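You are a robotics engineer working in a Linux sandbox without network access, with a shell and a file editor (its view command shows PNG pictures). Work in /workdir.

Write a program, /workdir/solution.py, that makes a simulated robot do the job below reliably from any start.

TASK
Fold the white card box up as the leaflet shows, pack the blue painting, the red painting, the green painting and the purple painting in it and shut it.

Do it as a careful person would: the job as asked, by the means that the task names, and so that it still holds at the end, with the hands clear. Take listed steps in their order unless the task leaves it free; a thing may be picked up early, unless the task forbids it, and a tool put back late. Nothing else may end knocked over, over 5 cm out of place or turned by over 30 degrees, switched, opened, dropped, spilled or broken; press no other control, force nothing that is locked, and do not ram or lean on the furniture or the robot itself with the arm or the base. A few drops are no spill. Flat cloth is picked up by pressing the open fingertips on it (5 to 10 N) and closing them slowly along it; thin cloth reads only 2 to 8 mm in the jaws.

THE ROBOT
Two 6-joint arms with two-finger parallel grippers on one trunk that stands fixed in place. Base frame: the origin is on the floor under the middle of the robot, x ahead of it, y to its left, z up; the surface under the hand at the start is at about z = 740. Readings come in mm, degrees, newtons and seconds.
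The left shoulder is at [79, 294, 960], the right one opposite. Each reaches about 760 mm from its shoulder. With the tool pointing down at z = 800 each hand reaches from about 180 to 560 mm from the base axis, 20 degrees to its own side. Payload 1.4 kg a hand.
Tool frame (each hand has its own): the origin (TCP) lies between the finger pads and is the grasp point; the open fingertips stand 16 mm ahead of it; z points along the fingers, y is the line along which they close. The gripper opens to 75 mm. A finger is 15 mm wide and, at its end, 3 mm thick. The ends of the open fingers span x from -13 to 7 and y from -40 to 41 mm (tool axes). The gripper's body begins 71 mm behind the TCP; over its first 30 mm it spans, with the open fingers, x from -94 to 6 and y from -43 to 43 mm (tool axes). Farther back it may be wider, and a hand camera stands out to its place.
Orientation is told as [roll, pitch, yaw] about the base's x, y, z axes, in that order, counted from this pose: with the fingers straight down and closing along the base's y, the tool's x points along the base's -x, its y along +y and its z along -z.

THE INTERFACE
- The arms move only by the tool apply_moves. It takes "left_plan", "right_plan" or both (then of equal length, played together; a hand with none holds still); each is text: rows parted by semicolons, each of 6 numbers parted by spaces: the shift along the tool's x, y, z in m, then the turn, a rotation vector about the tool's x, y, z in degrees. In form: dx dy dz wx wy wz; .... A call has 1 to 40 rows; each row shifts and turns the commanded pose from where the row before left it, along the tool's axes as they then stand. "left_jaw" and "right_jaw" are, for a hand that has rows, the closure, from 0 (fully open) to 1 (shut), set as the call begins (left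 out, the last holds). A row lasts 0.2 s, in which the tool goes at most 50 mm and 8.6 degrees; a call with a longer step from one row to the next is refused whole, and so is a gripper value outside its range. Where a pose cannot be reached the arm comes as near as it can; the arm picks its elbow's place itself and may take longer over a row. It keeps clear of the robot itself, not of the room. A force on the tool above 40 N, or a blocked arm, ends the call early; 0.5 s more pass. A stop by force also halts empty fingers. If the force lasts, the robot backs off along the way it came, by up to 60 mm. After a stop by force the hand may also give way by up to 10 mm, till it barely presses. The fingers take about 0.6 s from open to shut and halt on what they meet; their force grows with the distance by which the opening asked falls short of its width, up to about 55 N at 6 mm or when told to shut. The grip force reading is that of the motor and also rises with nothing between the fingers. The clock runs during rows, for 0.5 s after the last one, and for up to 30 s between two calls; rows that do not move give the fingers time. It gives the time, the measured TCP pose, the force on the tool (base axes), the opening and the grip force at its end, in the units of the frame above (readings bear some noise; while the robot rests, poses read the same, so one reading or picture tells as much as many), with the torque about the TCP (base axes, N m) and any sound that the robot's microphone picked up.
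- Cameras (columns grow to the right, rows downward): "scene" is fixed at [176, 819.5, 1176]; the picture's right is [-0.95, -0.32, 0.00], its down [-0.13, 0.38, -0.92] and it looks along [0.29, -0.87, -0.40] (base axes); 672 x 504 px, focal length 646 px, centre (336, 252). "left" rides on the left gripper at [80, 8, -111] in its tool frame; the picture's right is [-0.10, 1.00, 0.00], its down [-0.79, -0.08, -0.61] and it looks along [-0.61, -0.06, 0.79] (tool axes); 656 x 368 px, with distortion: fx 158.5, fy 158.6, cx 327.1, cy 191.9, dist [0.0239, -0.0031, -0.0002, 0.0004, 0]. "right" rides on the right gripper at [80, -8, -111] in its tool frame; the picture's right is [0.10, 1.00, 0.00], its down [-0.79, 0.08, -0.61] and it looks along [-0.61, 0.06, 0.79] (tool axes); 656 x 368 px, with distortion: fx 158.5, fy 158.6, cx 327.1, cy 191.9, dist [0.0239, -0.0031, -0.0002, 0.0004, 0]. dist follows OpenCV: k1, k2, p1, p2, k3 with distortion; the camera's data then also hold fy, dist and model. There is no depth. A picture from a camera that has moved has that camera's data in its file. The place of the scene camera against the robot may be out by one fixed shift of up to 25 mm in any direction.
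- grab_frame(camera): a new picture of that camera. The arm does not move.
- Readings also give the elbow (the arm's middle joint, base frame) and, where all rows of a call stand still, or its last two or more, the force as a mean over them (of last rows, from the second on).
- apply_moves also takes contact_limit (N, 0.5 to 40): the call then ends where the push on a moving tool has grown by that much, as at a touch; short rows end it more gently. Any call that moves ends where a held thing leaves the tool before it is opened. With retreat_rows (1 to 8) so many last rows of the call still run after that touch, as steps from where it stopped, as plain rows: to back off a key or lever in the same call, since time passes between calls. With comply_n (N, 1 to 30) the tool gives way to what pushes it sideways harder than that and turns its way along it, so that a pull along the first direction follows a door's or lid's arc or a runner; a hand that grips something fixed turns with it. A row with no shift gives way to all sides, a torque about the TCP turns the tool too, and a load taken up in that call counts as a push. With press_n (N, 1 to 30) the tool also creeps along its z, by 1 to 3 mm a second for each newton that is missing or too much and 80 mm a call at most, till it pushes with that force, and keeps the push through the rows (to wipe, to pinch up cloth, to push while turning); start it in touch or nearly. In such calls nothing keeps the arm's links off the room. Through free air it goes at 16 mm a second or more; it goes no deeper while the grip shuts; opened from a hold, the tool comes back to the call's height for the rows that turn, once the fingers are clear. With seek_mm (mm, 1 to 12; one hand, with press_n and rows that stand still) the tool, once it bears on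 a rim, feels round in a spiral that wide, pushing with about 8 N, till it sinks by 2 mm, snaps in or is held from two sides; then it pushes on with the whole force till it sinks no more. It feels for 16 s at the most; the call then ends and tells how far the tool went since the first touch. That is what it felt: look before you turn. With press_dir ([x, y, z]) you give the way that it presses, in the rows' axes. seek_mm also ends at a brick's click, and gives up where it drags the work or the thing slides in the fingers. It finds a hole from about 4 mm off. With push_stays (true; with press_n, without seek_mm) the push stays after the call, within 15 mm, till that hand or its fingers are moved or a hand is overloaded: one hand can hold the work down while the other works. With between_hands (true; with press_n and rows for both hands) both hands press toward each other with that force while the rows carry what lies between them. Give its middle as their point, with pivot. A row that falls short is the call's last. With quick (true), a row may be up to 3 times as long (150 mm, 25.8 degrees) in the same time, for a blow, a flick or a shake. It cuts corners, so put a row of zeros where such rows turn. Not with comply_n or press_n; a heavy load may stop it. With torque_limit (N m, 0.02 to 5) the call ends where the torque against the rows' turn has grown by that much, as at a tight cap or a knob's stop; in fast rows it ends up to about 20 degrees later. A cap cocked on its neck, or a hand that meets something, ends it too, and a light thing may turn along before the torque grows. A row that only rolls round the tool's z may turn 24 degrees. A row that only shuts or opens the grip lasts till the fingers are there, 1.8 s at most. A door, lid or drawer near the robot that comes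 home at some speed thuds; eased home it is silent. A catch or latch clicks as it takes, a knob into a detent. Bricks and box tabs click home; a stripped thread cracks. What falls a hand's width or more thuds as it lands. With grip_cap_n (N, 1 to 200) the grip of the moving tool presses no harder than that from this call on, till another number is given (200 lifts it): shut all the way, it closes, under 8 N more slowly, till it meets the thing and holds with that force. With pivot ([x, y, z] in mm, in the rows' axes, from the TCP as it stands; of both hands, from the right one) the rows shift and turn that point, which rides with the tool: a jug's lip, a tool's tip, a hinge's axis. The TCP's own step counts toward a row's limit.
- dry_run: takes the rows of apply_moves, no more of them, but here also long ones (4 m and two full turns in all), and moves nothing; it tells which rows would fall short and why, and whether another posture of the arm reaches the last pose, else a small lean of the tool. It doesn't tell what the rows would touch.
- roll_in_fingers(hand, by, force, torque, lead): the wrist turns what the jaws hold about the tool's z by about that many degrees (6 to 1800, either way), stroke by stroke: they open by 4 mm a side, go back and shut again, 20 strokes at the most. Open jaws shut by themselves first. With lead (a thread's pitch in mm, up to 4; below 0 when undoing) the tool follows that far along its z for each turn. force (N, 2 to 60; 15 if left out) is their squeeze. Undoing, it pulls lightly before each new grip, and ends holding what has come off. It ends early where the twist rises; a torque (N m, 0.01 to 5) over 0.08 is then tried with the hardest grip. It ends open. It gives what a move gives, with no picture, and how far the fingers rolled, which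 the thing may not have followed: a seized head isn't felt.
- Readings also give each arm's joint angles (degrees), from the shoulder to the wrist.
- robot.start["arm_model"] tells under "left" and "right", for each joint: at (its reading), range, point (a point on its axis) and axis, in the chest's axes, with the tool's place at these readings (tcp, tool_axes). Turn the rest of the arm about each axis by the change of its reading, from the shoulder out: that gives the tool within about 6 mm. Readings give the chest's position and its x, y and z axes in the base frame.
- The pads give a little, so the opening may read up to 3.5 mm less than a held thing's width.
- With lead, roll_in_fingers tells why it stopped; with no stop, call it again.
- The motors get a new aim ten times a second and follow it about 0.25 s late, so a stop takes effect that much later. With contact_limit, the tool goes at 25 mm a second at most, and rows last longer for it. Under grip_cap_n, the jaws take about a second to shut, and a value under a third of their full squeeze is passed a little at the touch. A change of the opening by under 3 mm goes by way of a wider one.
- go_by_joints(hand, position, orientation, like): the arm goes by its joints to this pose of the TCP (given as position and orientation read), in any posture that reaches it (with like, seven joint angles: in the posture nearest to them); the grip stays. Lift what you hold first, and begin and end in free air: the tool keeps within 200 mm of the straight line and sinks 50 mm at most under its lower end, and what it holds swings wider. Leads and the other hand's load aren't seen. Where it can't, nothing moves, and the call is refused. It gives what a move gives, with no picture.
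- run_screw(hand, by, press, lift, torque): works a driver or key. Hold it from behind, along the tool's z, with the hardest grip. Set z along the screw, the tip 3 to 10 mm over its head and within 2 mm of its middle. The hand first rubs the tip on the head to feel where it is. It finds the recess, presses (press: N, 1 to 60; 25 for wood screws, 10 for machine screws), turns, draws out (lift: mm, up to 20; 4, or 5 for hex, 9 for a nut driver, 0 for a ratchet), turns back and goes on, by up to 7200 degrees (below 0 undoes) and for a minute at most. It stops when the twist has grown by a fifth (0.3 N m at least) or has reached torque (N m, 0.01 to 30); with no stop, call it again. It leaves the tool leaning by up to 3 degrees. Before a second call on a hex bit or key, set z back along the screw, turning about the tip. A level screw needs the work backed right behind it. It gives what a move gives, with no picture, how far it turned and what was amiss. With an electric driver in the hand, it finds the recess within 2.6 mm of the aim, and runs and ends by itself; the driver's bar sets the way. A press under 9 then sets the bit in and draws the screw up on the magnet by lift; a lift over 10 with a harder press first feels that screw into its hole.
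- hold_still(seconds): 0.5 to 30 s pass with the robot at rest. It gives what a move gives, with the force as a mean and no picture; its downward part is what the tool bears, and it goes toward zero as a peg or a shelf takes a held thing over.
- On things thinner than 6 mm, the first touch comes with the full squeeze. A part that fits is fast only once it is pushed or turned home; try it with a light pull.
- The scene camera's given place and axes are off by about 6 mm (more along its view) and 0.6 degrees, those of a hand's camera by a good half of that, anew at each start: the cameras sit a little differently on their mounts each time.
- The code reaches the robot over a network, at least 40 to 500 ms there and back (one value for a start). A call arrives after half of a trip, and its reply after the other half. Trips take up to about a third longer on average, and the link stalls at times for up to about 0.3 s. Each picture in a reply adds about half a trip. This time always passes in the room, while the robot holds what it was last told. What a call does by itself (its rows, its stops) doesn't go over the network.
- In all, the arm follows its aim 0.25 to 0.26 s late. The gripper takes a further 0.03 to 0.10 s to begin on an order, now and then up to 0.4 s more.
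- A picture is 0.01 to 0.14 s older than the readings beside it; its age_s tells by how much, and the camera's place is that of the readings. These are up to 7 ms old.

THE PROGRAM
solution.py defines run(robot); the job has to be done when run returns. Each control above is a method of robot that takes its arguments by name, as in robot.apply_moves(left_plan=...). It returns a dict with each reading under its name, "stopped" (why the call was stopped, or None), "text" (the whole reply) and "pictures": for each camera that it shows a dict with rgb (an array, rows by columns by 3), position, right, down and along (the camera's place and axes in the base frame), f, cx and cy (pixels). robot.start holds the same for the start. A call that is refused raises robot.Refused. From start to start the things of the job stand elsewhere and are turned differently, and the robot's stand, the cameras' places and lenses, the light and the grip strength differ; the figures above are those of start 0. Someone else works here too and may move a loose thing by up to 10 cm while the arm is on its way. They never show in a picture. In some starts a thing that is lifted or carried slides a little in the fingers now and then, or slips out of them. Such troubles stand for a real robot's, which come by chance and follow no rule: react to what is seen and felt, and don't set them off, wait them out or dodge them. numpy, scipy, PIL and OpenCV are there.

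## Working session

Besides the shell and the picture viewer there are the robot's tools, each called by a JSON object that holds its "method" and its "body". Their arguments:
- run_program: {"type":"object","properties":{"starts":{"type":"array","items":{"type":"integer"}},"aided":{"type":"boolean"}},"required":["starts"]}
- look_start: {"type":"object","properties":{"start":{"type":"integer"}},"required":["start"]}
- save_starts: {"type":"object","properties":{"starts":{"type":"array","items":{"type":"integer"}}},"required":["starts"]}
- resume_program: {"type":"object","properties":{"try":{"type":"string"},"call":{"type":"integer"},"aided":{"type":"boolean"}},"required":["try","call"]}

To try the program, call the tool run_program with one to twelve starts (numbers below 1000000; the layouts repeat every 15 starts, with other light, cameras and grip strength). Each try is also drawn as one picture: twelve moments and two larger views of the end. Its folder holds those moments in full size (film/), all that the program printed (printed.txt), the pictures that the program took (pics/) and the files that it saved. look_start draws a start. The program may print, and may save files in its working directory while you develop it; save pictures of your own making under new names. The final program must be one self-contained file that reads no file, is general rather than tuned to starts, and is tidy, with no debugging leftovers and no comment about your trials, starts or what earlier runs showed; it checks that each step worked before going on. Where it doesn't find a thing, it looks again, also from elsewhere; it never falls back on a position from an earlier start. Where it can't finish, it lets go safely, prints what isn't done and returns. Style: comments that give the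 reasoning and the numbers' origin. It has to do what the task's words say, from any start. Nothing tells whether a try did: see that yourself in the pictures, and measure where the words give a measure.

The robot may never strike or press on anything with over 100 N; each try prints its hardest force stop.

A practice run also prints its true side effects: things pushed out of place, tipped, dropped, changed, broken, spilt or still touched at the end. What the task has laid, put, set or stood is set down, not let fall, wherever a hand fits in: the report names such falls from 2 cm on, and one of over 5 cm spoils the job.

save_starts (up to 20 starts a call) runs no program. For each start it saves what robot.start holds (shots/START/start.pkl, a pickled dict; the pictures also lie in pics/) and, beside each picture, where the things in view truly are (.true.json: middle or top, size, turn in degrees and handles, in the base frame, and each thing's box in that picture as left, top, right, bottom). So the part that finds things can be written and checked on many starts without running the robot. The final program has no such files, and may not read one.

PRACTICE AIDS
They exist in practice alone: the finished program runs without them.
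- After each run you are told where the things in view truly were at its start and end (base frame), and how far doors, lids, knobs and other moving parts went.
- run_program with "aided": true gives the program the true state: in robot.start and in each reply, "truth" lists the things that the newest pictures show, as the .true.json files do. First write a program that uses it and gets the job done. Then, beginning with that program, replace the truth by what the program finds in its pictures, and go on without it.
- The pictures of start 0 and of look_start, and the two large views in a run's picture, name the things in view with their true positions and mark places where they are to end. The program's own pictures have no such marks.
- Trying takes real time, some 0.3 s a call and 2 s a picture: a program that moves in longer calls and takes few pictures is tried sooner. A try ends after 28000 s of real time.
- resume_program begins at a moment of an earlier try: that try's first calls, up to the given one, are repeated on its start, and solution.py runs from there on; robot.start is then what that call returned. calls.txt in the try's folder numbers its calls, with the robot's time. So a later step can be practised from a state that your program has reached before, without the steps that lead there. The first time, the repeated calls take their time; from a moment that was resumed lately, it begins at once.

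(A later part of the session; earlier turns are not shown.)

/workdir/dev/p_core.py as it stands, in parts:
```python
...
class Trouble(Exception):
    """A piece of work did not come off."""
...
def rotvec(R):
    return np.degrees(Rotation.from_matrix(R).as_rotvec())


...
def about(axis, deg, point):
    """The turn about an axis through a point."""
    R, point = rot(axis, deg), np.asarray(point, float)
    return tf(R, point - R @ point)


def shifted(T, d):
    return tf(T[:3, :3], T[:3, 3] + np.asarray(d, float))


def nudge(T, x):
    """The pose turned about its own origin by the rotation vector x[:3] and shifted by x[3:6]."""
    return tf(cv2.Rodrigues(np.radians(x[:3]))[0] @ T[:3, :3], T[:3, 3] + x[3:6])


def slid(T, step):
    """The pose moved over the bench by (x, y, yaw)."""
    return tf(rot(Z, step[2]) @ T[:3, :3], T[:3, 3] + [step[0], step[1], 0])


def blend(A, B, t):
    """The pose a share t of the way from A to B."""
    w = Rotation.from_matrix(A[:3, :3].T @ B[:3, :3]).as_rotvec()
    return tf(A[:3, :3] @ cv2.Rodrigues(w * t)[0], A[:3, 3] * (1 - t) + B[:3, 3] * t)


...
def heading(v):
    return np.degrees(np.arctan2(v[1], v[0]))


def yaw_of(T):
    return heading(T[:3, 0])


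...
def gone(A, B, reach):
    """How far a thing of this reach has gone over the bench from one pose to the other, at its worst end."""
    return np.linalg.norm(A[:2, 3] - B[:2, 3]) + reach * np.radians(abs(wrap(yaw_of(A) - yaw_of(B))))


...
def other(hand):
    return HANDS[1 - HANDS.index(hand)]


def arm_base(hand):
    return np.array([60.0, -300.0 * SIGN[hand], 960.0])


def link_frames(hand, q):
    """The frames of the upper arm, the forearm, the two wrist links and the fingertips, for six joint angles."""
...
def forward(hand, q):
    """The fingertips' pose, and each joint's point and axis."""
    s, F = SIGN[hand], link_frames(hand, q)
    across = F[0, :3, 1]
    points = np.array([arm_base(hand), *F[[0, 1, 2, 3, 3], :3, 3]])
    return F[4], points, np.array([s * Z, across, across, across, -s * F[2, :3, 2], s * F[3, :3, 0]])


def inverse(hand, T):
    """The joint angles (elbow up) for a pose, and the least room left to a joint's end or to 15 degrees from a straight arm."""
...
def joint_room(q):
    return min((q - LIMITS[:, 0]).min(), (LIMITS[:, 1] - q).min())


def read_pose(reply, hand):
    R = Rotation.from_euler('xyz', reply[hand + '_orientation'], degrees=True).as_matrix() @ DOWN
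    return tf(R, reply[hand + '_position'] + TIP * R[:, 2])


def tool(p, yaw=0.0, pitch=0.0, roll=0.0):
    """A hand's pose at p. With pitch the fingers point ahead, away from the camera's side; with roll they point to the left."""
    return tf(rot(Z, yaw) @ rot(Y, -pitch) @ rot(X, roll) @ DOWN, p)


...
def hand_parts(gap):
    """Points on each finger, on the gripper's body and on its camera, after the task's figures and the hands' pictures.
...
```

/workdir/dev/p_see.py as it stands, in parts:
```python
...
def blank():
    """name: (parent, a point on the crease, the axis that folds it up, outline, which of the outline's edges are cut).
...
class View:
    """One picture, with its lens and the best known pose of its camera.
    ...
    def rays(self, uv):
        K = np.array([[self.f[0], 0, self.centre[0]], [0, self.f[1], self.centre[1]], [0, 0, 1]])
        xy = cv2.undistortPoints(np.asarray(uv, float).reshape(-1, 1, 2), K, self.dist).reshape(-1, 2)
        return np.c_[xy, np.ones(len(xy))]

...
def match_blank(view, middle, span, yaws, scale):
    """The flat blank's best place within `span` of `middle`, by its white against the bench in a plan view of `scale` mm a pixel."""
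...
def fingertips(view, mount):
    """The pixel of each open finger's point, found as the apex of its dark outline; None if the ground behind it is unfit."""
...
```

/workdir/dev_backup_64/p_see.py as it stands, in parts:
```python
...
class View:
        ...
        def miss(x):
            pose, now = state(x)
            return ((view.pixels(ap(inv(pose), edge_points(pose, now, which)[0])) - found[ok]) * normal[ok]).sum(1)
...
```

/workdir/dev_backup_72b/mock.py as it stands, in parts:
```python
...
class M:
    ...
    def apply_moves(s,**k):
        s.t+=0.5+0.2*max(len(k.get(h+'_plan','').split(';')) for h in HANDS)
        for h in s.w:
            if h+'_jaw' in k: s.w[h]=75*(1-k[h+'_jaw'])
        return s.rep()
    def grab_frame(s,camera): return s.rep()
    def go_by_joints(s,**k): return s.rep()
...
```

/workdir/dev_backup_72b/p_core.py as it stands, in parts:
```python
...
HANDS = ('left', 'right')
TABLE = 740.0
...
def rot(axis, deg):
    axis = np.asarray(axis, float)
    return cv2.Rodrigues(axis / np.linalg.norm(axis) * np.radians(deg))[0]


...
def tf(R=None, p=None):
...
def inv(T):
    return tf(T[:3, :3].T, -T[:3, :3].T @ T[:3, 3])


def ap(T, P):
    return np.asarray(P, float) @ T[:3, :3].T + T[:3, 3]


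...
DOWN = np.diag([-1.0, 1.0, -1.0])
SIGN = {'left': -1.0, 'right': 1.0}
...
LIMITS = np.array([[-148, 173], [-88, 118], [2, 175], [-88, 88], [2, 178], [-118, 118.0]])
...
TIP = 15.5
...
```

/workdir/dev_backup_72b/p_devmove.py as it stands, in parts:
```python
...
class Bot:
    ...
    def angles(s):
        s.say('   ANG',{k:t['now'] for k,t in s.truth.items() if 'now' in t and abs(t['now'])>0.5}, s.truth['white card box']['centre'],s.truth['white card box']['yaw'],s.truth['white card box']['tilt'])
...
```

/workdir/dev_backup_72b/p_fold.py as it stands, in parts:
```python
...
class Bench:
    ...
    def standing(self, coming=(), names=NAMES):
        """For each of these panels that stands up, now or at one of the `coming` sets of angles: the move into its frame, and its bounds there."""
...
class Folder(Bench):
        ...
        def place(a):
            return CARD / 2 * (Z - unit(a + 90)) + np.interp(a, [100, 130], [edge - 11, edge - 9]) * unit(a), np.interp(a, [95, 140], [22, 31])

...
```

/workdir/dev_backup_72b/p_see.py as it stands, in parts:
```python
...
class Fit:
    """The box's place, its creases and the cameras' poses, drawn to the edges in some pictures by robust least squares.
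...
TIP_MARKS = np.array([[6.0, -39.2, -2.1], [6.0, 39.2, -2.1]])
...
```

```bash
cd /workdir/dev; cat > p_arm.py <<'E'


# ------------------------------------------------------------------------------------------------------------------ the arms

# How the soft joints behave, identified from commands, readings and the hand cameras' poses as seen against the blank.
STIFFNESS = np.array([80, 80, 80, 10, 10, 10]) * np.pi / 180  # N m for each degree that a joint lags its command
DEAD_BAND = np.array([0.28, 0.68, 0.55, 0.38, 0.4, 0.38])  # degrees by which friction stops a joint short
BACKLASH = np.array([0.125, 0.03, 0.02, 0.03, 0.04, 0.03])  # degrees by which a link trails its motor
SAG = np.array([0, 0.04, 0.1, 0.4, 0.5, 0.5])  # degrees for each N m by which a link bends away from its reading
PLAY = np.array([0, 0, 0, 0.06, 0.06, 0.06])  # degrees of play, taken up by the least load
MASSES = np.array([0, 1.5, 1.0, 0.45, 0.4, 0.8])  # kg, of the link beyond each joint

# Balls (link, x, y, z, radius) that cover an arm with the margin that its controller keeps, as dry_run tells it.
BALLS = np.array([(0, 0, 0, 264, 50), (0, 0, 0, 204, 52), (1, 16, 0, 60, 80), (1, 120, 0, 60, 28), (1, 175, 0, 60, 30),
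                  (1, 229, 0, 62, 45), (1, 252, 0, 62, 45), (2, 22, 0, 0, 42), (2, 84, 0, 46, 25), (2, 55, 0, 71, 30),
                  (3, -10, 0, 5, 29), (3, 5, 0, 72, 30), (4, -45, 0, -164, 30), (4, -45, 0, -110, 40), (4, 82, 0, -128, 26),
                  (4, 43, 0, -140, 12), (4, -45, 0, -60, 25)]
                 + [(4, x, side * y, z, r) for side in (1, -1)
                    for x, y, z, r in ((3, 55, -76, 10), (-45, 52, -80, 13), (-85, 53, -76, 12), (-15, 36, -20, 15))], float)
# The heights at which hands may cross the bench, from just over the tray's walls to over the raised lid.
HEIGHTS = TABLE + np.array([75, 110, 150, 190, 220])
# Where a hand is out of the other one's way and still looks toward the box.
PARK = {hand: tool([290, -380 * SIGN[hand], 920], 30 * SIGN[hand]) for hand in HANDS}
OPEN = 75


def jacobian(hand, q):
    T, points, axes = forward(hand, q)
    return np.vstack([np.cross(axes, T[:3, 3] - points).T * np.pi / 180, axes.T])


def weight_torque(hand, q):
    """The torque (N m) of the arm's own weight about each joint."""
    T, P, A = forward(hand, q)
    centres = np.array([P[0], (P[1] + P[2]) / 2, (P[2] + P[3]) / 2, (P[3] + P[4]) / 2, P[4], ap(T, [-35, 0, -105])])
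    lever = np.cumsum((MASSES[:, None] * centres)[::-1], 0)[::-1] - np.cumsum(MASSES[::-1])[::-1, None] * P
    return -9.81e-3 * (A[:, 0] * lever[:, 1] - A[:, 1] * lever[:, 0])


def balls(hand, q):
    F = link_frames(hand, q)[BALLS[:, 0].astype(int)]
    return np.einsum('kij,kj->ki', F[:, :3, :3], BALLS[:, 1:4]) + F[:, :3, 3]


def apart(joints):
    """The least room between the two arms at these joint angles."""
    return (cdist(*(balls(hand, joints[hand]) for hand in HANDS)) - BALLS[:, 4] - BALLS[:, 4:]).min()


def trunk_room(hand, q):
    """The room between an arm and the robot's stand, which the controller guards out to x = 160, |y| = 430 and z = 875."""
    P = balls(hand, q)
    beyond = np.c_[P[:, 0], np.abs(P[:, 1]), P[:, 2]] - [160, 430, 875]
    return (np.linalg.norm(np.maximum(beyond, 0), axis=1) + np.minimum(beyond.max(1), 0) - BALLS[:, 4]).min()


def hand_room(T, gap, panels):
    """How far the hand at T stays from these panels, each given as the move into its frame and its bounds there."""
    P, least = ap(T, np.vstack(hand_parts(gap))), 50.0
    for into, low, high in panels:
        Q = ap(into, P)
        least = min(least, np.linalg.norm(Q - np.clip(Q, low, high), axis=1).min())
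    return least


def waypoint(w):
    """A pose, or a pose with a force or with a force and a moment, as (pose, push)."""
    return (w[0], np.r_[w[1], 0, 0, 0][:6]) if isinstance(w, tuple) else (w, np.zeros(6))


def row(A, B):
    """The shift and the turn of the TCP, in its own axes, that take the fingertips from A to B."""
    D = inv(A @ tf(None, -TIP * Z)) @ B @ tf(None, -TIP * Z)
    return D[:3, 3], rotvec(D[:3, :3])


class Arm:
    """What is known of one arm: its calibration, what it was told and where it has got to.

    `errors` holds six joint offsets and the turn and shift of the arm's base. `told` is the commanded pose, `q` the joints'
    readings, `aim` the readings that were meant and `push` the force and moment (N mm) that the fingertips were to exert.
    `way` and `slack` tell which way each command and each joint last went (-1 to 1), which friction and backlash depend on.
    """

    def __init__(self, hand, start):
        self.hand, self.errors, self.told = hand, np.zeros(12), read_pose(start, hand)
        view = View(start['pictures'][hand])
        self.mount, self.tint = inv(self.told) @ view.pose, view.tint
        self.band, self.bias, self.trim = DEAD_BAND.copy(), np.zeros(6), np.zeros(6)
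        self.way, self.slack, self.push = np.zeros(6), np.zeros(6), np.zeros(6)
        self.q = inverse(hand, self.told)[0]
        self.read(start)
        self.aim, self.sure = self.q.copy(), True

    def read(self, reply):
        q = inverse(self.hand, read_pose(reply, self.hand))[0]
        self.slack = np.clip(self.slack + (q - self.q) / 0.25, -1, 1)
        self.q = q
        self.force = np.array(reply[self.hand + '_wrist_force'], float)
        self.torque = np.array(reply[self.hand + '_torque'], float)
        self.width = reply[self.hand + '_gripper_width']

    def halt(self, moved):
        """After a stop the controller may aim at the measured pose. For a hand that stood, the force tells whether it does."""
        lag = inverse(self.hand, self.told)[0] - self.q
        felt = self.effort(self.q, -np.r_[self.force, 1000 * self.torque]) / STIFFNESS
        if moved or np.linalg.norm((lag - felt) * STIFFNESS) > np.linalg.norm(felt * STIFFNESS) + 1:
            self.told = forward(self.hand, self.q + felt * (np.linalg.norm(self.force) > 6))[0]
            self.aim, self.push, self.trim = self.q.copy(), np.zeros(6), np.zeros(6)
        self.sure = False

    def effort(self, q, push):
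        """The joint torques (N m) that make the fingertips exert a push."""
        J = jacobian(self.hand, q)
        return J[:3].T @ push[:3] * (0.18 / np.pi) + J[3:].T @ push[3:] / 1000

    def give(self, q, slack, effort):
        """How far the links lie from the joints' readings."""
        torque = weight_torque(self.hand, q) - effort
        return SAG * torque + PLAY * np.tanh(torque / 0.1) - BACKLASH * slack

    def stand(self, errors):
        base = tf(None, arm_base(self.hand))
        return nudge(base, errors[6:]) @ inv(base)

    def model(self, links, errors):
        return self.stand(errors) @ forward(self.hand, links + errors[:6])[0]

    @property
    def links(self):
        """The links' angles. The load on them shows in how far the joints lag beyond their friction."""
        lag = inverse(self.hand, self.told)[0] - self.q - self.bias
        return self.q + self.give(self.q, self.slack, STIFFNESS * (lag - np.clip(lag, -self.band, self.band)))

    @property
    def pose(self):
        """Where the fingertips truly are."""
        return self.model(self.links, self.errors)

    @property
    def goal(self):
        """Where they were meant to be."""
        return self.model(self.aim + self.give(self.aim, self.way, self.effort(self.aim, self.push)), self.errors)

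    def joints(self, G, push=np.zeros(6)):
        """The joint readings at which the fingertips truly are at G, and the room left to the joints' ends."""
        q, room = inverse(self.hand, inv(self.stand(self.errors)) @ G)
        q = q - self.errors[:6]
        q = q - self.give(q, self.way, self.effort(q, push))
        return q, min(room, joint_room(q))

    def room(self, G):
        """Degrees to spare at G; 3 mm from the robot's stand count as one."""
        q, room = self.joints(G)
        return min(room, trunk_room(self.hand, q) / 3 - 3)

    def bearable(self, q, push, stuck=False):
        """The push, cut down (sideways first) to what the controller lets pass, if need be with the arm `stuck` where it is.

        It calls an arm blocked once the command lies 28 degrees of a joint or 80 mm beyond it; under load it allows 50 mm and
        4 mm a newton, up to 150 mm. Some 20 mm of that are kept in hand.
        """
        pushes = push * np.clip(np.linspace(0, 2, 81)[:, None] - [1, 1, 0, 1, 1, 1], 0, 1)
        turn = self.effort(q, pushes.T).T / STIFFNESS + stuck * (q - self.q)
        lag = np.linalg.norm(turn @ jacobian(self.hand, q)[:3].T, axis=1)
        allowed = np.clip(30 + 4 * np.linalg.norm(pushes[:, :3], axis=1), 62, 128) + 8 * stuck
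        return pushes[np.flatnonzero((lag < allowed) & (np.abs(turn).max(1) < 25)).max(initial=0)]

    def hardest(self, G):
        """The greatest upright force that can be asked for at G."""
        return self.bearable(self.joints(G)[0], np.r_[40 * Z, 0, 0, 0])[2]

    def order(self, q, push):
        """The pose to command so that the joints come to rest at q while the fingertips exert `push`."""
        free = q + self.effort(q, push) / STIFFNESS
        self.way = np.clip(self.way + (free - self.aim - self.effort(self.aim, self.push) / STIFFNESS) / 0.12, -1, 1)
        self.aim, self.push = q, push
        q = np.clip(free + self.band * self.way + self.bias + self.trim, LIMITS[:, 0] + 1.5, LIMITS[:, 1] - 1.5)
        q[2] = max(q[2], 24.0)  # The arm is straight at 14 degrees, where the controller might flip the elbow.
        return forward(self.hand, q)[0]

    def learn(self):
        """After a long free move, what is left of the error tunes the friction and weight terms."""
        error = np.clip(self.aim - self.q + self.trim, -0.6, 0.6)
        self.band = np.clip(self.band + 0.12 * error * self.way, 0.6 * DEAD_BAND, 1.6 * DEAD_BAND)
        self.bias = np.clip(self.bias + 0.2 * error, -0.8, 0.8)


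class Rig:
    """Both arms, moved in true poses of the point between their fingertips."""

    def __init__(self, robot):
        self.robot, self.heard = robot, ''
        self.arms = {hand: Arm(hand, robot.start) for hand in HANDS}

    def __getitem__(self, hand):
        return self.arms[hand]

    def play(self, plans, jaws=None, **options):
        """Runs lists of (joint angles, push), split up where a row would pass 50 mm or 8.6 degrees, in calls of 40 rows."""
        count = max(len(plan) for plan in plans.values())
        orders = {h: [self[h].told] + [self[h].order(*plan[min(i, len(plan) - 1)]) for i in range(count)] for h, plan in plans.items()}
        steps = []
        for i in range(count):
            rows = [row(*poses[i:i + 2]) for poses in orders.values()]
            n = int(np.ceil(max(max(np.linalg.norm(d) / 48, np.linalg.norm(w) / 8.3, 1e-6) for d, w in rows)))
            steps += [{h: blend(*poses[i:i + 2], (k + 1) / n) for h, poses in orders.items()} for k in range(n)]
        for part in (steps[first:first + 40] for first in range(0, len(steps), 40)):
            call = dict(options)
            for hand in plans:
                poses = [self[hand].told] + [step[hand] for step in part]
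                call[hand + '_plan'] = ';'.join('%.6f %.6f %.6f %.4f %.4f %.4f' % (*d / 1000, *w) for d, w in map(row, poses, poses[1:]))
                if jaws and hand in jaws:
                    call[hand + '_jaw'] = float(np.clip(1 - jaws[hand] / OPEN, 0, 1))
            reply = self.robot.apply_moves(**call)
            self.heard += reply['text']
            for hand, arm in self.arms.items():
                arm.told = part[-1].get(hand, arm.told)
                arm.read(reply)
            if reply['stopped'] or 'out of reach' in reply['text']:
                for hand, arm in self.arms.items():
                    arm.halt(hand in plans)
                raise (Slip if 'left the tool' in reply['text'] else Trouble)(reply['stopped'] or 'a place is out of reach')

    def joints_at(self, hand, G, push=np.zeros(6)):
        """The joint angles for G. A few degrees short will do, as the orders are cut to the joints' ranges."""
        q, room = self[hand].joints(G, push)
        if room < -4:
            raise Trouble('a place is out of the %s arm\'s reach' % hand)
        return q

    def move(self, paths, jaws=None, mm=10.0, deg=5.0, rest=0, **options):
        """Straight lines through each hand's waypoints, by at most `mm`, `deg` and 2.5 N a row; then `rest` rows of standing."""
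        paths = {h: [waypoint(w) for w in (path if isinstance(path, list) else [path])] for h, path in paths.items()}
        plans, here = {h: [] for h in paths}, {h: (self[h].goal, self[h].push) for h in paths}

        def rows(A, a, B, b):
            turn = np.linalg.norm(rotvec(A[:3, :3].T @ B[:3, :3]))
            return int(np.ceil(max(np.linalg.norm(B[:3, 3] - A[:3, 3]) / mm, turn / deg, np.linalg.norm(b[:3] - a[:3]) / 2.5, 1e-6)))
        for i in range(max(len(path) for path in paths.values())):
            there = {h: path[min(i, len(path) - 1)] for h, path in paths.items()}
            n = max(rows(*here[h], *there[h]) for h in paths)
            for h, t in itertools.product(paths, np.arange(1, n + 1) / n):
                push = here[h][1] * (1 - t) + there[h][1] * t
                q = self.joints_at(h, blend(here[h][0], there[h][0], t), push)
                plans[h].append((q, self[h].bearable(q, push)))
            here = there
        self.play({h: plan + plan[-1:] * rest for h, plan in plans.items()}, jaws, **options)

    def grip(self, hand, G, force, width):
        """Shuts the fingers at G on a thing of this width, waiting on if they were slow to start."""
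        for rest in (4, 2):
            self.move({hand: G}, {hand: 0}, rest=rest, grip_cap_n=force)
            if self[hand].width < width + 2:
                break

    def reachable(self, hand, G, beside=None, room=5):
        """G, drawn toward the arm and leant outward until the joints have room, and so has the other arm if it is at `beside`."""
        out = (G[:3, 3] - arm_base(hand)) * [1, 1, 0]
        out /= np.linalg.norm(out)
        for k in range(30):
            T = shifted(about(np.cross(out, Z), min(2.0 * k, 40), G[:3, 3]) @ G, -3.0 * k * out)
            q, spare = self[hand].joints(T)
            if spare >= room and (beside is None or apart({hand: q, other(hand): self[other(hand)].joints(beside)[0]}) > 20):
                return T
        return G

    def lifted(self, hand, T, height):
        return T if T[2, 3] >= height else self.reachable(hand, shifted(T, Z * (height - T[2, 3])), room=0)

    def crossing(self, at, goals, over, count):
        """The joint angles at which the hands cross from `at` to the goals, no lower than `over`."""
        ends = [{h: self[h].joints(self.lifted(h, T, over))[0] for h, T in poses.items()} for poses in (at, {**at, **goals})]
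        return [{h: ends[0][h] * (1 - t) + ends[1][h] * t for h in at} for t in np.linspace(0, 1, count)]

    def travel(self, goals, jaws=None, panels=()):
        """Flies the hands over the standing panels: together, in turn, or with one parked first, whichever keeps them apart."""
        def merit(stages):
            # The ends of a flight are given, so it is the room on the way that counts.
            at, least = {h: self[h].goal for h in HANDS}, 30
            for stage in stages:
                way = self.crossing(at, stage, HEIGHTS[0], 13)
                least = min(least, *(apart(q) + 25 * abs(k / 6 - 1) ** 3 for k, q in enumerate(way)))
                at.update(stage)
            return least - len(stages)

        def clears(stage, over):
            way = self.crossing({h: self[h].goal for h in stage}, stage, over, 11)
            return all(hand_room(self[h].model(q[h], self[h].errors), OPEN, panels) > 18 for q in way for h in stage)
        final = {**{h: self[h].goal for h in HANDS}, **goals}
        ways = [[goals]] + [[{h: goals[h]} for h in order if h in goals] for order in (HANDS, HANDS[::-1])]
        ways += [[{a: PARK[a]}, {b: final[b]}, {a: final[a]}] for a, b in (HANDS, HANDS[::-1])]
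        for stage in max(ways, key=merit):
            over = next((over for over in HEIGHTS if clears(stage, over)), HEIGHTS[-1])
            self.fly(stage, {h: gap for h, gap in (jaws or {}).items() if h in stage}, over)

    def fly(self, goals, jaws=None, over=None):
        """Through free air by the joints, easing in at the end; with `over`, by way of that height above both ends."""
        stops = {}
        for hand, G in goals.items():
            arm = self[hand]
            above = [arm.joints(self.lifted(hand, T, over))[0] for T in (arm.goal, G)] if over else []
            stops[hand], arm.trim = [arm.aim, *above, self.joints_at(hand, G)], np.zeros(6)
        plans, legs = {hand: [] for hand in goals}, 3 if over else 1
        for i in range(legs):
            # These degrees a row keep the tool within about what one row allows.
            n = int(np.ceil(max(np.max(np.abs(q[i + 1] - q[i]) / [4, 4, 5, 7, 7, 8]) for q in stops.values()))) + 1
            shares = 1 - (1 - np.arange(1, n + 1) / n) ** (1.4 if i == legs - 1 else 1)
            for hand, q in stops.items():
                plans[hand] += [(q[i] + (q[i + 1] - q[i]) * t, np.zeros(6)) for t in shares]
        self.play(plans, jaws)
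        for hand in goals:
            if not self[hand].sure:
                self.resync(self[hand])
            self[hand].learn()

    def resync(self, arm):
        """After a stop the commanded pose is only roughly known. Telling it outright makes the rows that follow exact again."""
        turn = Rotation.from_matrix(arm.told[:3, :3] @ DOWN).as_euler('xyz', degrees=True)
        with contextlib.suppress(self.robot.Refused):
            arm.read(self.robot.go_by_joints(hand=arm.hand, position=ap(arm.told, -TIP * Z).tolist(), orientation=turn.tolist()))
            arm.sure = True

    def settle(self, hand, within):
        """Works off the error that friction has left, in free air. A joint that has overshot must first cross its dead band."""
        arm = self[hand]
        for _ in range(4):
            if np.linalg.norm(arm.pose[:3, 3] - arm.goal[:3, 3]) <= within:
                break
            error = arm.aim - arm.q
            wrong = np.abs(error) * np.linalg.norm(jacobian(hand, arm.q)[:3], axis=0) > 0.45 * within
            change = np.where(wrong & (error * arm.way < 0), -0.25 * arm.band * np.sign(error), 0.8 * error * wrong)
            arm.trim, arm.way = np.clip(arm.trim + change, -1.5, 1.5), np.where(wrong, np.sign(error), arm.way)
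            self.play({hand: [(arm.aim, arm.push)]})

    def look(self, hand):
        picture, arm = self.robot.grab_frame(camera=hand)['pictures'][hand], self[hand]
        return View(picture, arm.tint, arm.pose @ arm.mount, [(each.pose, each.width) for each in self.arms.values()])
E
cat > p_cal.py <<'E'


# --------------------------------------------------------------------------------------------------------------- calibration

# Postures over the blank (ahead, aside, height, turn, pitch, roll) that turn each wrist joint both ways, so that the joints'
# offsets can be told apart. The first is high, to see the whole blank while the arm's errors are still unknown.
SURVEY = [(-20, 0, 140, 0, 0, 0), (10, -70, 70, -70, 0, 0), (-40, -90, 60, -20, -5, 25), (-50, 0, 60, 0, -15, 0),
          (-10, 90, 60, 30, 0, -25), (10, 40, 70, 75, 5, 0), (50, 0, 80, 0, 22, 0)]


def sight_blank(view, B):
    """The camera's pose in the frame of the flat blank near B, and how many edge samples bear it out (none: it isn't seen)."""
    fit = Fit([view], B, {}, {}, box=(0, 0), camera=(3, 10), reaches=(16, 12, 8, 5, 3, 2, 2))
    return inv(B) @ fit.cameras[0], fit.found * (fit.share > 0.7 and fit.found > 50)


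def find_blank(view):
    """As sight_blank, for a blank that may lie anywhere within the arms' reach."""
    B = match_blank(view, (450, 0), 260, np.arange(0, 360, 6), 8.0)
    return sight_blank(view, match_blank(view, B[:2, 3], 16, yaw_of(B) + np.arange(-6, 6.1, 1.5), 4.0))


def level_pose(T, within):
    """The pose on the bench of a frame in which the thing at T has the pose `within`."""
    R = rot(Z, yaw_of(T @ inv(within)))
    return tf(R, [*(T[:3, 3] - R @ within[:3, 3])[:2], TABLE])


def solve_arms(rig, B, sightings):
    """Sets both arms' errors from the cameras' poses as seen against the blank; returns its place and each sighting's miss.

    The errors are held to the size that the task names (some degrees in the wrist, some millimetres at the base), and a
    sighting is good to about 0.6 mm and 0.15 degrees.
    """
    spread = np.tile([1.0, 1.0, 1.0, 3, 3, 3, 0.4, 0.4, 0.4, 8, 8, 4], 2)

    def misses(x):
        out, errors = [x[:24] / spread, x[24:] / 100], dict(zip(HANDS, x[:24].reshape(2, 12)))
        for hand, links, C in sightings:
            T, S = rig[hand].model(links, errors[hand]), slid(B, x[24:]) @ C @ inv(rig[hand].mount)
            out += [(T[:3, 3] - S[:3, 3]) / 0.6, rotvec(T[:3, :3] @ S[:3, :3].T) / 0.15]
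        return np.concatenate(out)
    x = least_squares(misses, np.r_[rig['left'].errors, rig['right'].errors, 0, 0, 0], max_nfev=6).x
    fit = least_squares(misses, x, loss='soft_l1', f_scale=2.0, max_nfev=6)
    rig['left'].errors, rig['right'].errors = fit.x[:24].reshape(2, 12)
    return slid(B, fit.x[24:]), np.abs(fit.fun[27:]).reshape(-1, 6).max(1)


def place_camera(arm, view, marks):
    """Shifts the camera on its hand to where the rays through the fingertips' pixels meet the fingertips."""
    across = [np.eye(3) - np.outer(r, r) / (r @ r) for r in view.rays(np.median(marks, 0)) @ arm.mount[:3, :3].T]
    arm.mount[:3, 3] = np.linalg.solve(sum(across), sum(A @ mark for A, mark in zip(across, TIP_MARKS)))


def survey(rig, B):
    """Each hand looks at the flat blank from several postures, and the first one once more at the end; returns its place.

    The arms are measured against the blank, so Moved is raised if it has not stayed where it was.
    """
    sightings = []
    for hand, postures in (('left', SURVEY), ('right', SURVEY), ('left', SURVEY[:1])):
        arm, s, marks, middle = rig[hand], SIGN[hand], [], ap(B, [0, 10, 0])
        facing = tf(rot(Z, heading(middle - arm_base(hand))), middle)
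        rig.fly({other(hand): PARK[other(hand)]}, {other(hand): OPEN})
        for ahead, aside, height, turn, pitch, roll in postures:
            G = facing @ tool([ahead, s * aside, height], s * turn, pitch, s * roll)
            rig.fly({hand: rig.reachable(hand, G, PARK[other(hand)])}, {hand: OPEN})
            view, taken = rig.look(hand), sum(h == hand for h, _, _ in sightings)
            marks.append(fingertips(view, arm.mount))
            C, support = sight_blank(view, B) if taken else (None, 0)
            if not support:
                C, support = find_blank(view)
            if support:
                # Until it has had three sightings, an arm's own errors may shift what it sees by some centimetres.
                if gone(level_pose(view.pose, C), B, 0) > (18 if taken > 2 else 50):
                    raise Moved
                sightings.append((hand, arm.links, C))
                B, misses = solve_arms(rig, B, sightings)
        if postures is SURVEY:
            marks = [mark for mark in marks if mark is not None]
            if len(marks) < 2 or sum(h == hand for h, _, _ in sightings) < 5:
                raise Trouble('the %s camera does not see the blank well' % hand)
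            place_camera(arm, view, marks)
    # One stray sighting is borne, unless it is the last, which ties the two arms together.
    if np.sort(misses)[-2] > 6 or misses[-1] > 6:
        raise Moved
    return B
E
```

```text
(no output)
```

```bash
cd /workdir/dev; wc -l p_*.py; cat mk.sh; cat p_core.py
```

```text
   338 p_arm.py
    87 p_cal.py
   211 p_core.py
   140 p_dev.py
    49 p_devmove.py
   559 p_fold.py
   176 p_job.py
   112 p_lid.py
    50 p_paint.py
    44 p_script.py
   455 p_see.py
  2221 total
#!/bin/bash
# mk.sh [python lines]: dev build; mk.sh final: plain build
cd /workdir/dev; cat p_core.py p_see.py p_paint.py p_arm.py p_cal.py p_fold.py p_lid.py p_job.py > ../solution.py
if [ "$1" != final ]; then cat p_dev.py >> ../solution.py; for l in "$@"; do echo "$l" >> ../solution.py; done; fi; python3 -m py_compile ../solution.py
"""Folds a white card box up as its leaflet shows, packs four paintings in it and shuts it.

The blank is modelled as hinged panels. Its place and the angles of its creases are fitted to the edges in the hand cameras'
pictures before and after every piece of work, and each step of the job is repeated until the pictures show it done. While it
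is still flat, the blank is also the target against which both arms are calibrated. The arms are soft, so a force is asked for
by commanding the hand as far beyond its place as the joints' stiffness needs for it.

Lengths are in mm, angles in degrees and forces in newtons. Poses are 4 x 4 matrices in the base frame. A hand's pose is that
of the point between its fingertips, and a hand's `gap` is its opening.
"""
import collections
import contextlib
import functools
import itertools

import cv2
import numpy as np
from scipy.optimize import least_squares
from scipy.spatial import ConvexHull
from scipy.spatial.distance import cdist
from scipy.spatial.transform import Rotation


class Trouble(Exception):
    """A piece of work did not come off."""


class Slip(Trouble):
    """The controller stopped a move because a panel that touched both fingers has left one of them."""


class Moved(Exception):
    """A thing is not where it was when the work on it was planned."""


# ------------------------------------------------------------------------------------------------------------------ geometry

X, Y, Z = np.eye(3)
# The bench's height as the task gives it. Whatever it is off by goes into the arms' calibration.
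TABLE = 740.0


def rot(axis, deg):
    axis = np.asarray(axis, float)
    return cv2.Rodrigues(axis / np.linalg.norm(axis) * np.radians(deg))[0]


def rotvec(R):
    return np.degrees(Rotation.from_matrix(R).as_rotvec())


def tf(R=None, p=None):
    """The pose with these axes and this origin."""
    T = np.eye(4)
    if R is not None:
        T[:3, :3] = R
    if p is not None:
        T[:3, 3] = p
    return T


def inv(T):
    return tf(T[:3, :3].T, -T[:3, :3].T @ T[:3, 3])


def ap(T, P):
    """Applies a pose to a point or to an array of points."""
    return np.asarray(P, float) @ T[:3, :3].T + T[:3, 3]


def about(axis, deg, point):
    """The turn about an axis through a point."""
    R, point = rot(axis, deg), np.asarray(point, float)
    return tf(R, point - R @ point)


def shifted(T, d):
    return tf(T[:3, :3], T[:3, 3] + np.asarray(d, float))


def nudge(T, x):
    """The pose turned about its own origin by the rotation vector x[:3] and shifted by x[3:6]."""
    return tf(cv2.Rodrigues(np.radians(x[:3]))[0] @ T[:3, :3], T[:3, 3] + x[3:6])


def slid(T, step):
    """The pose moved over the bench by (x, y, yaw)."""
    return tf(rot(Z, step[2]) @ T[:3, :3], T[:3, 3] + [step[0], step[1], 0])


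def blend(A, B, t):
    """The pose a share t of the way from A to B."""
    w = Rotation.from_matrix(A[:3, :3].T @ B[:3, :3]).as_rotvec()
    return tf(A[:3, :3] @ cv2.Rodrigues(w * t)[0], A[:3, 3] * (1 - t) + B[:3, 3] * t)


def wrap(deg):
    return (deg + 180.0) % 360.0 - 180.0


def heading(v):
    return np.degrees(np.arctan2(v[1], v[0]))


def yaw_of(T):
    return heading(T[:3, 0])


def flat_pose(x, y, yaw):
    return tf(rot(Z, yaw), [x, y, TABLE])


def gone(A, B, reach):
    """How far a thing of this reach has gone over the bench from one pose to the other, at its worst end."""
    return np.linalg.norm(A[:2, 3] - B[:2, 3]) + reach * np.radians(abs(wrap(yaw_of(A) - yaw_of(B))))


# ---------------------------------------------------------------------------------------------------------------- kinematics

HANDS = ('left', 'right')
SIGN = {'left': -1.0, 'right': 1.0}
# The tool's axes with the fingers straight down, and with all wrist joints in their middle.
DOWN = np.diag([-1.0, 1.0, -1.0])
HOME = np.array([[0.0, 0, 1], [0, 1, 0], [-1, 0, 0]])
# The ranges of the six joints that move and the lengths of the links, from the robot's arm_model.
LIMITS = np.array([[-148, 173], [-88, 118], [2, 175], [-88, 88], [2, 178], [-118, 118.0]])
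UPPER, FORE, WRIST = 264.0, np.array([245.0, 60.0]), 74.0
# The fingertips stand this far ahead of the TCP.
TIP = 15.5
WRIST_TO_TIP = np.array([44.0, 0.0, 166.3 + TIP])


def other(hand):
    return HANDS[1 - HANDS.index(hand)]


def arm_base(hand):
    return np.array([60.0, -300.0 * SIGN[hand], 960.0])


def link_frames(hand, q):
    """The frames of the upper arm, the forearm, the two wrist links and the fingertips, for six joint angles."""
    s = SIGN[hand]
    R1 = rot(Z, s * q[0])
    R2 = R1 @ rot(Y, q[1])
    R3 = R2 @ rot(Y, q[2] - 90)
    R4 = R3 @ rot(Y, q[3])
    R5 = R4 @ rot(Z, -s * (q[4] - 90))
    R = R5 @ rot(X, s * q[5]) @ HOME
    shoulder = arm_base(hand) + R1 @ [20, 0, 0]
    elbow = shoulder + R2 @ [0, 0, UPPER]
    fourth = elbow + R3 @ [FORE[0], 0, FORE[1]]
    wrist = fourth + R4 @ [WRIST, 0, 0]
    return np.array([tf(R2, shoulder), tf(R3, elbow), tf(R4, fourth), tf(R5, wrist), tf(R, wrist + R @ WRIST_TO_TIP)])


def forward(hand, q):
    """The fingertips' pose, and each joint's point and axis."""
    s, F = SIGN[hand], link_frames(hand, q)
    across = F[0, :3, 1]
    points = np.array([arm_base(hand), *F[[0, 1, 2, 3, 3], :3, 3]])
    return F[4], points, np.array([s * Z, across, across, across, -s * F[2, :3, 2], s * F[3, :3, 0]])


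def inverse(hand, T):
    """The joint angles (elbow up) for a pose, and the least room left to a joint's end or to 15 degrees from a straight arm."""
    s = SIGN[hand]
    w = T[:3, 3] - T[:3, :3] @ WRIST_TO_TIP - arm_base(hand)
    yaw = heading(w)
    M = rot(Z, -yaw) @ T[:3, :3] @ HOME.T
    side = np.degrees(np.arcsin(np.clip(M[1, 0], -1, 1)))
    pitch = np.degrees(np.arctan2(-M[2, 0], M[0, 0]))
    if pitch < -90:
        pitch += 360
    roll = np.degrees(np.arctan2(-M[1, 2], M[1, 1]))
    r = np.hypot(w[0], w[1]) - 20 - WRIST * np.cos(np.radians(pitch))
    h = w[2] + WRIST * np.sin(np.radians(pitch))
    d, fore = np.hypot(r, h), np.hypot(*FORE)
    bend = np.arccos(np.clip((d * d - UPPER ** 2 - fore ** 2) / (2 * UPPER * fore), -1, 1))
    lean = np.degrees(np.arctan2(r, h) - np.arctan2(fore * np.sin(bend), UPPER + fore * np.cos(bend)))
    elbow = np.degrees(bend) + heading(FORE)
    q = np.array([s * yaw, lean, elbow, pitch - lean - elbow + 90, 90 - s * side, s * roll])
    return q, min(joint_room(q), np.degrees(bend) - 15 - max(0, d - UPPER - fore))


def joint_room(q):
    return min((q - LIMITS[:, 0]).min(), (LIMITS[:, 1] - q).min())


def read_pose(reply, hand):
    R = Rotation.from_euler('xyz', reply[hand + '_orientation'], degrees=True).as_matrix() @ DOWN
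    return tf(R, reply[hand + '_position'] + TIP * R[:, 2])


def tool(p, yaw=0.0, pitch=0.0, roll=0.0):
    """A hand's pose at p. With pitch the fingers point ahead, away from the camera's side; with roll they point to the left."""
    return tf(rot(Z, yaw) @ rot(Y, -pitch) @ rot(X, roll) @ DOWN, p)


def hand_parts(gap):
    """Points on each finger, on the gripper's body and on its camera, after the task's figures and the hands' pictures.

    A finger is a wedge: straight on the camera's side, sloping back at 45 degrees on the other, and thicker toward its root.
    """
    fingers = [[(x, side * (gap / 2 + outside * (3 + 0.3 * d)), -d)
                for d in (0, 8, 16, 24, 32, 40, 45, 50, 55, 70) for outside in (0, 1)
                for x in np.linspace(max(-95, -6 - d - 2.3 * max(0, d - 40)), 6, 2 + d // 7)] for side in (-1, 1)]
    body = [(x, y, z) for x in range(-94, 7, 20) for y in (-50, 0, 50) for z in (-62, -87, -117, -150, -200)]
    camera = [(x, y, z) for x in (70, 105) for y in (-20, 20) for z in (-100, -135)]
    return [np.array(part, float) for part in (*fingers, body, camera)]
```

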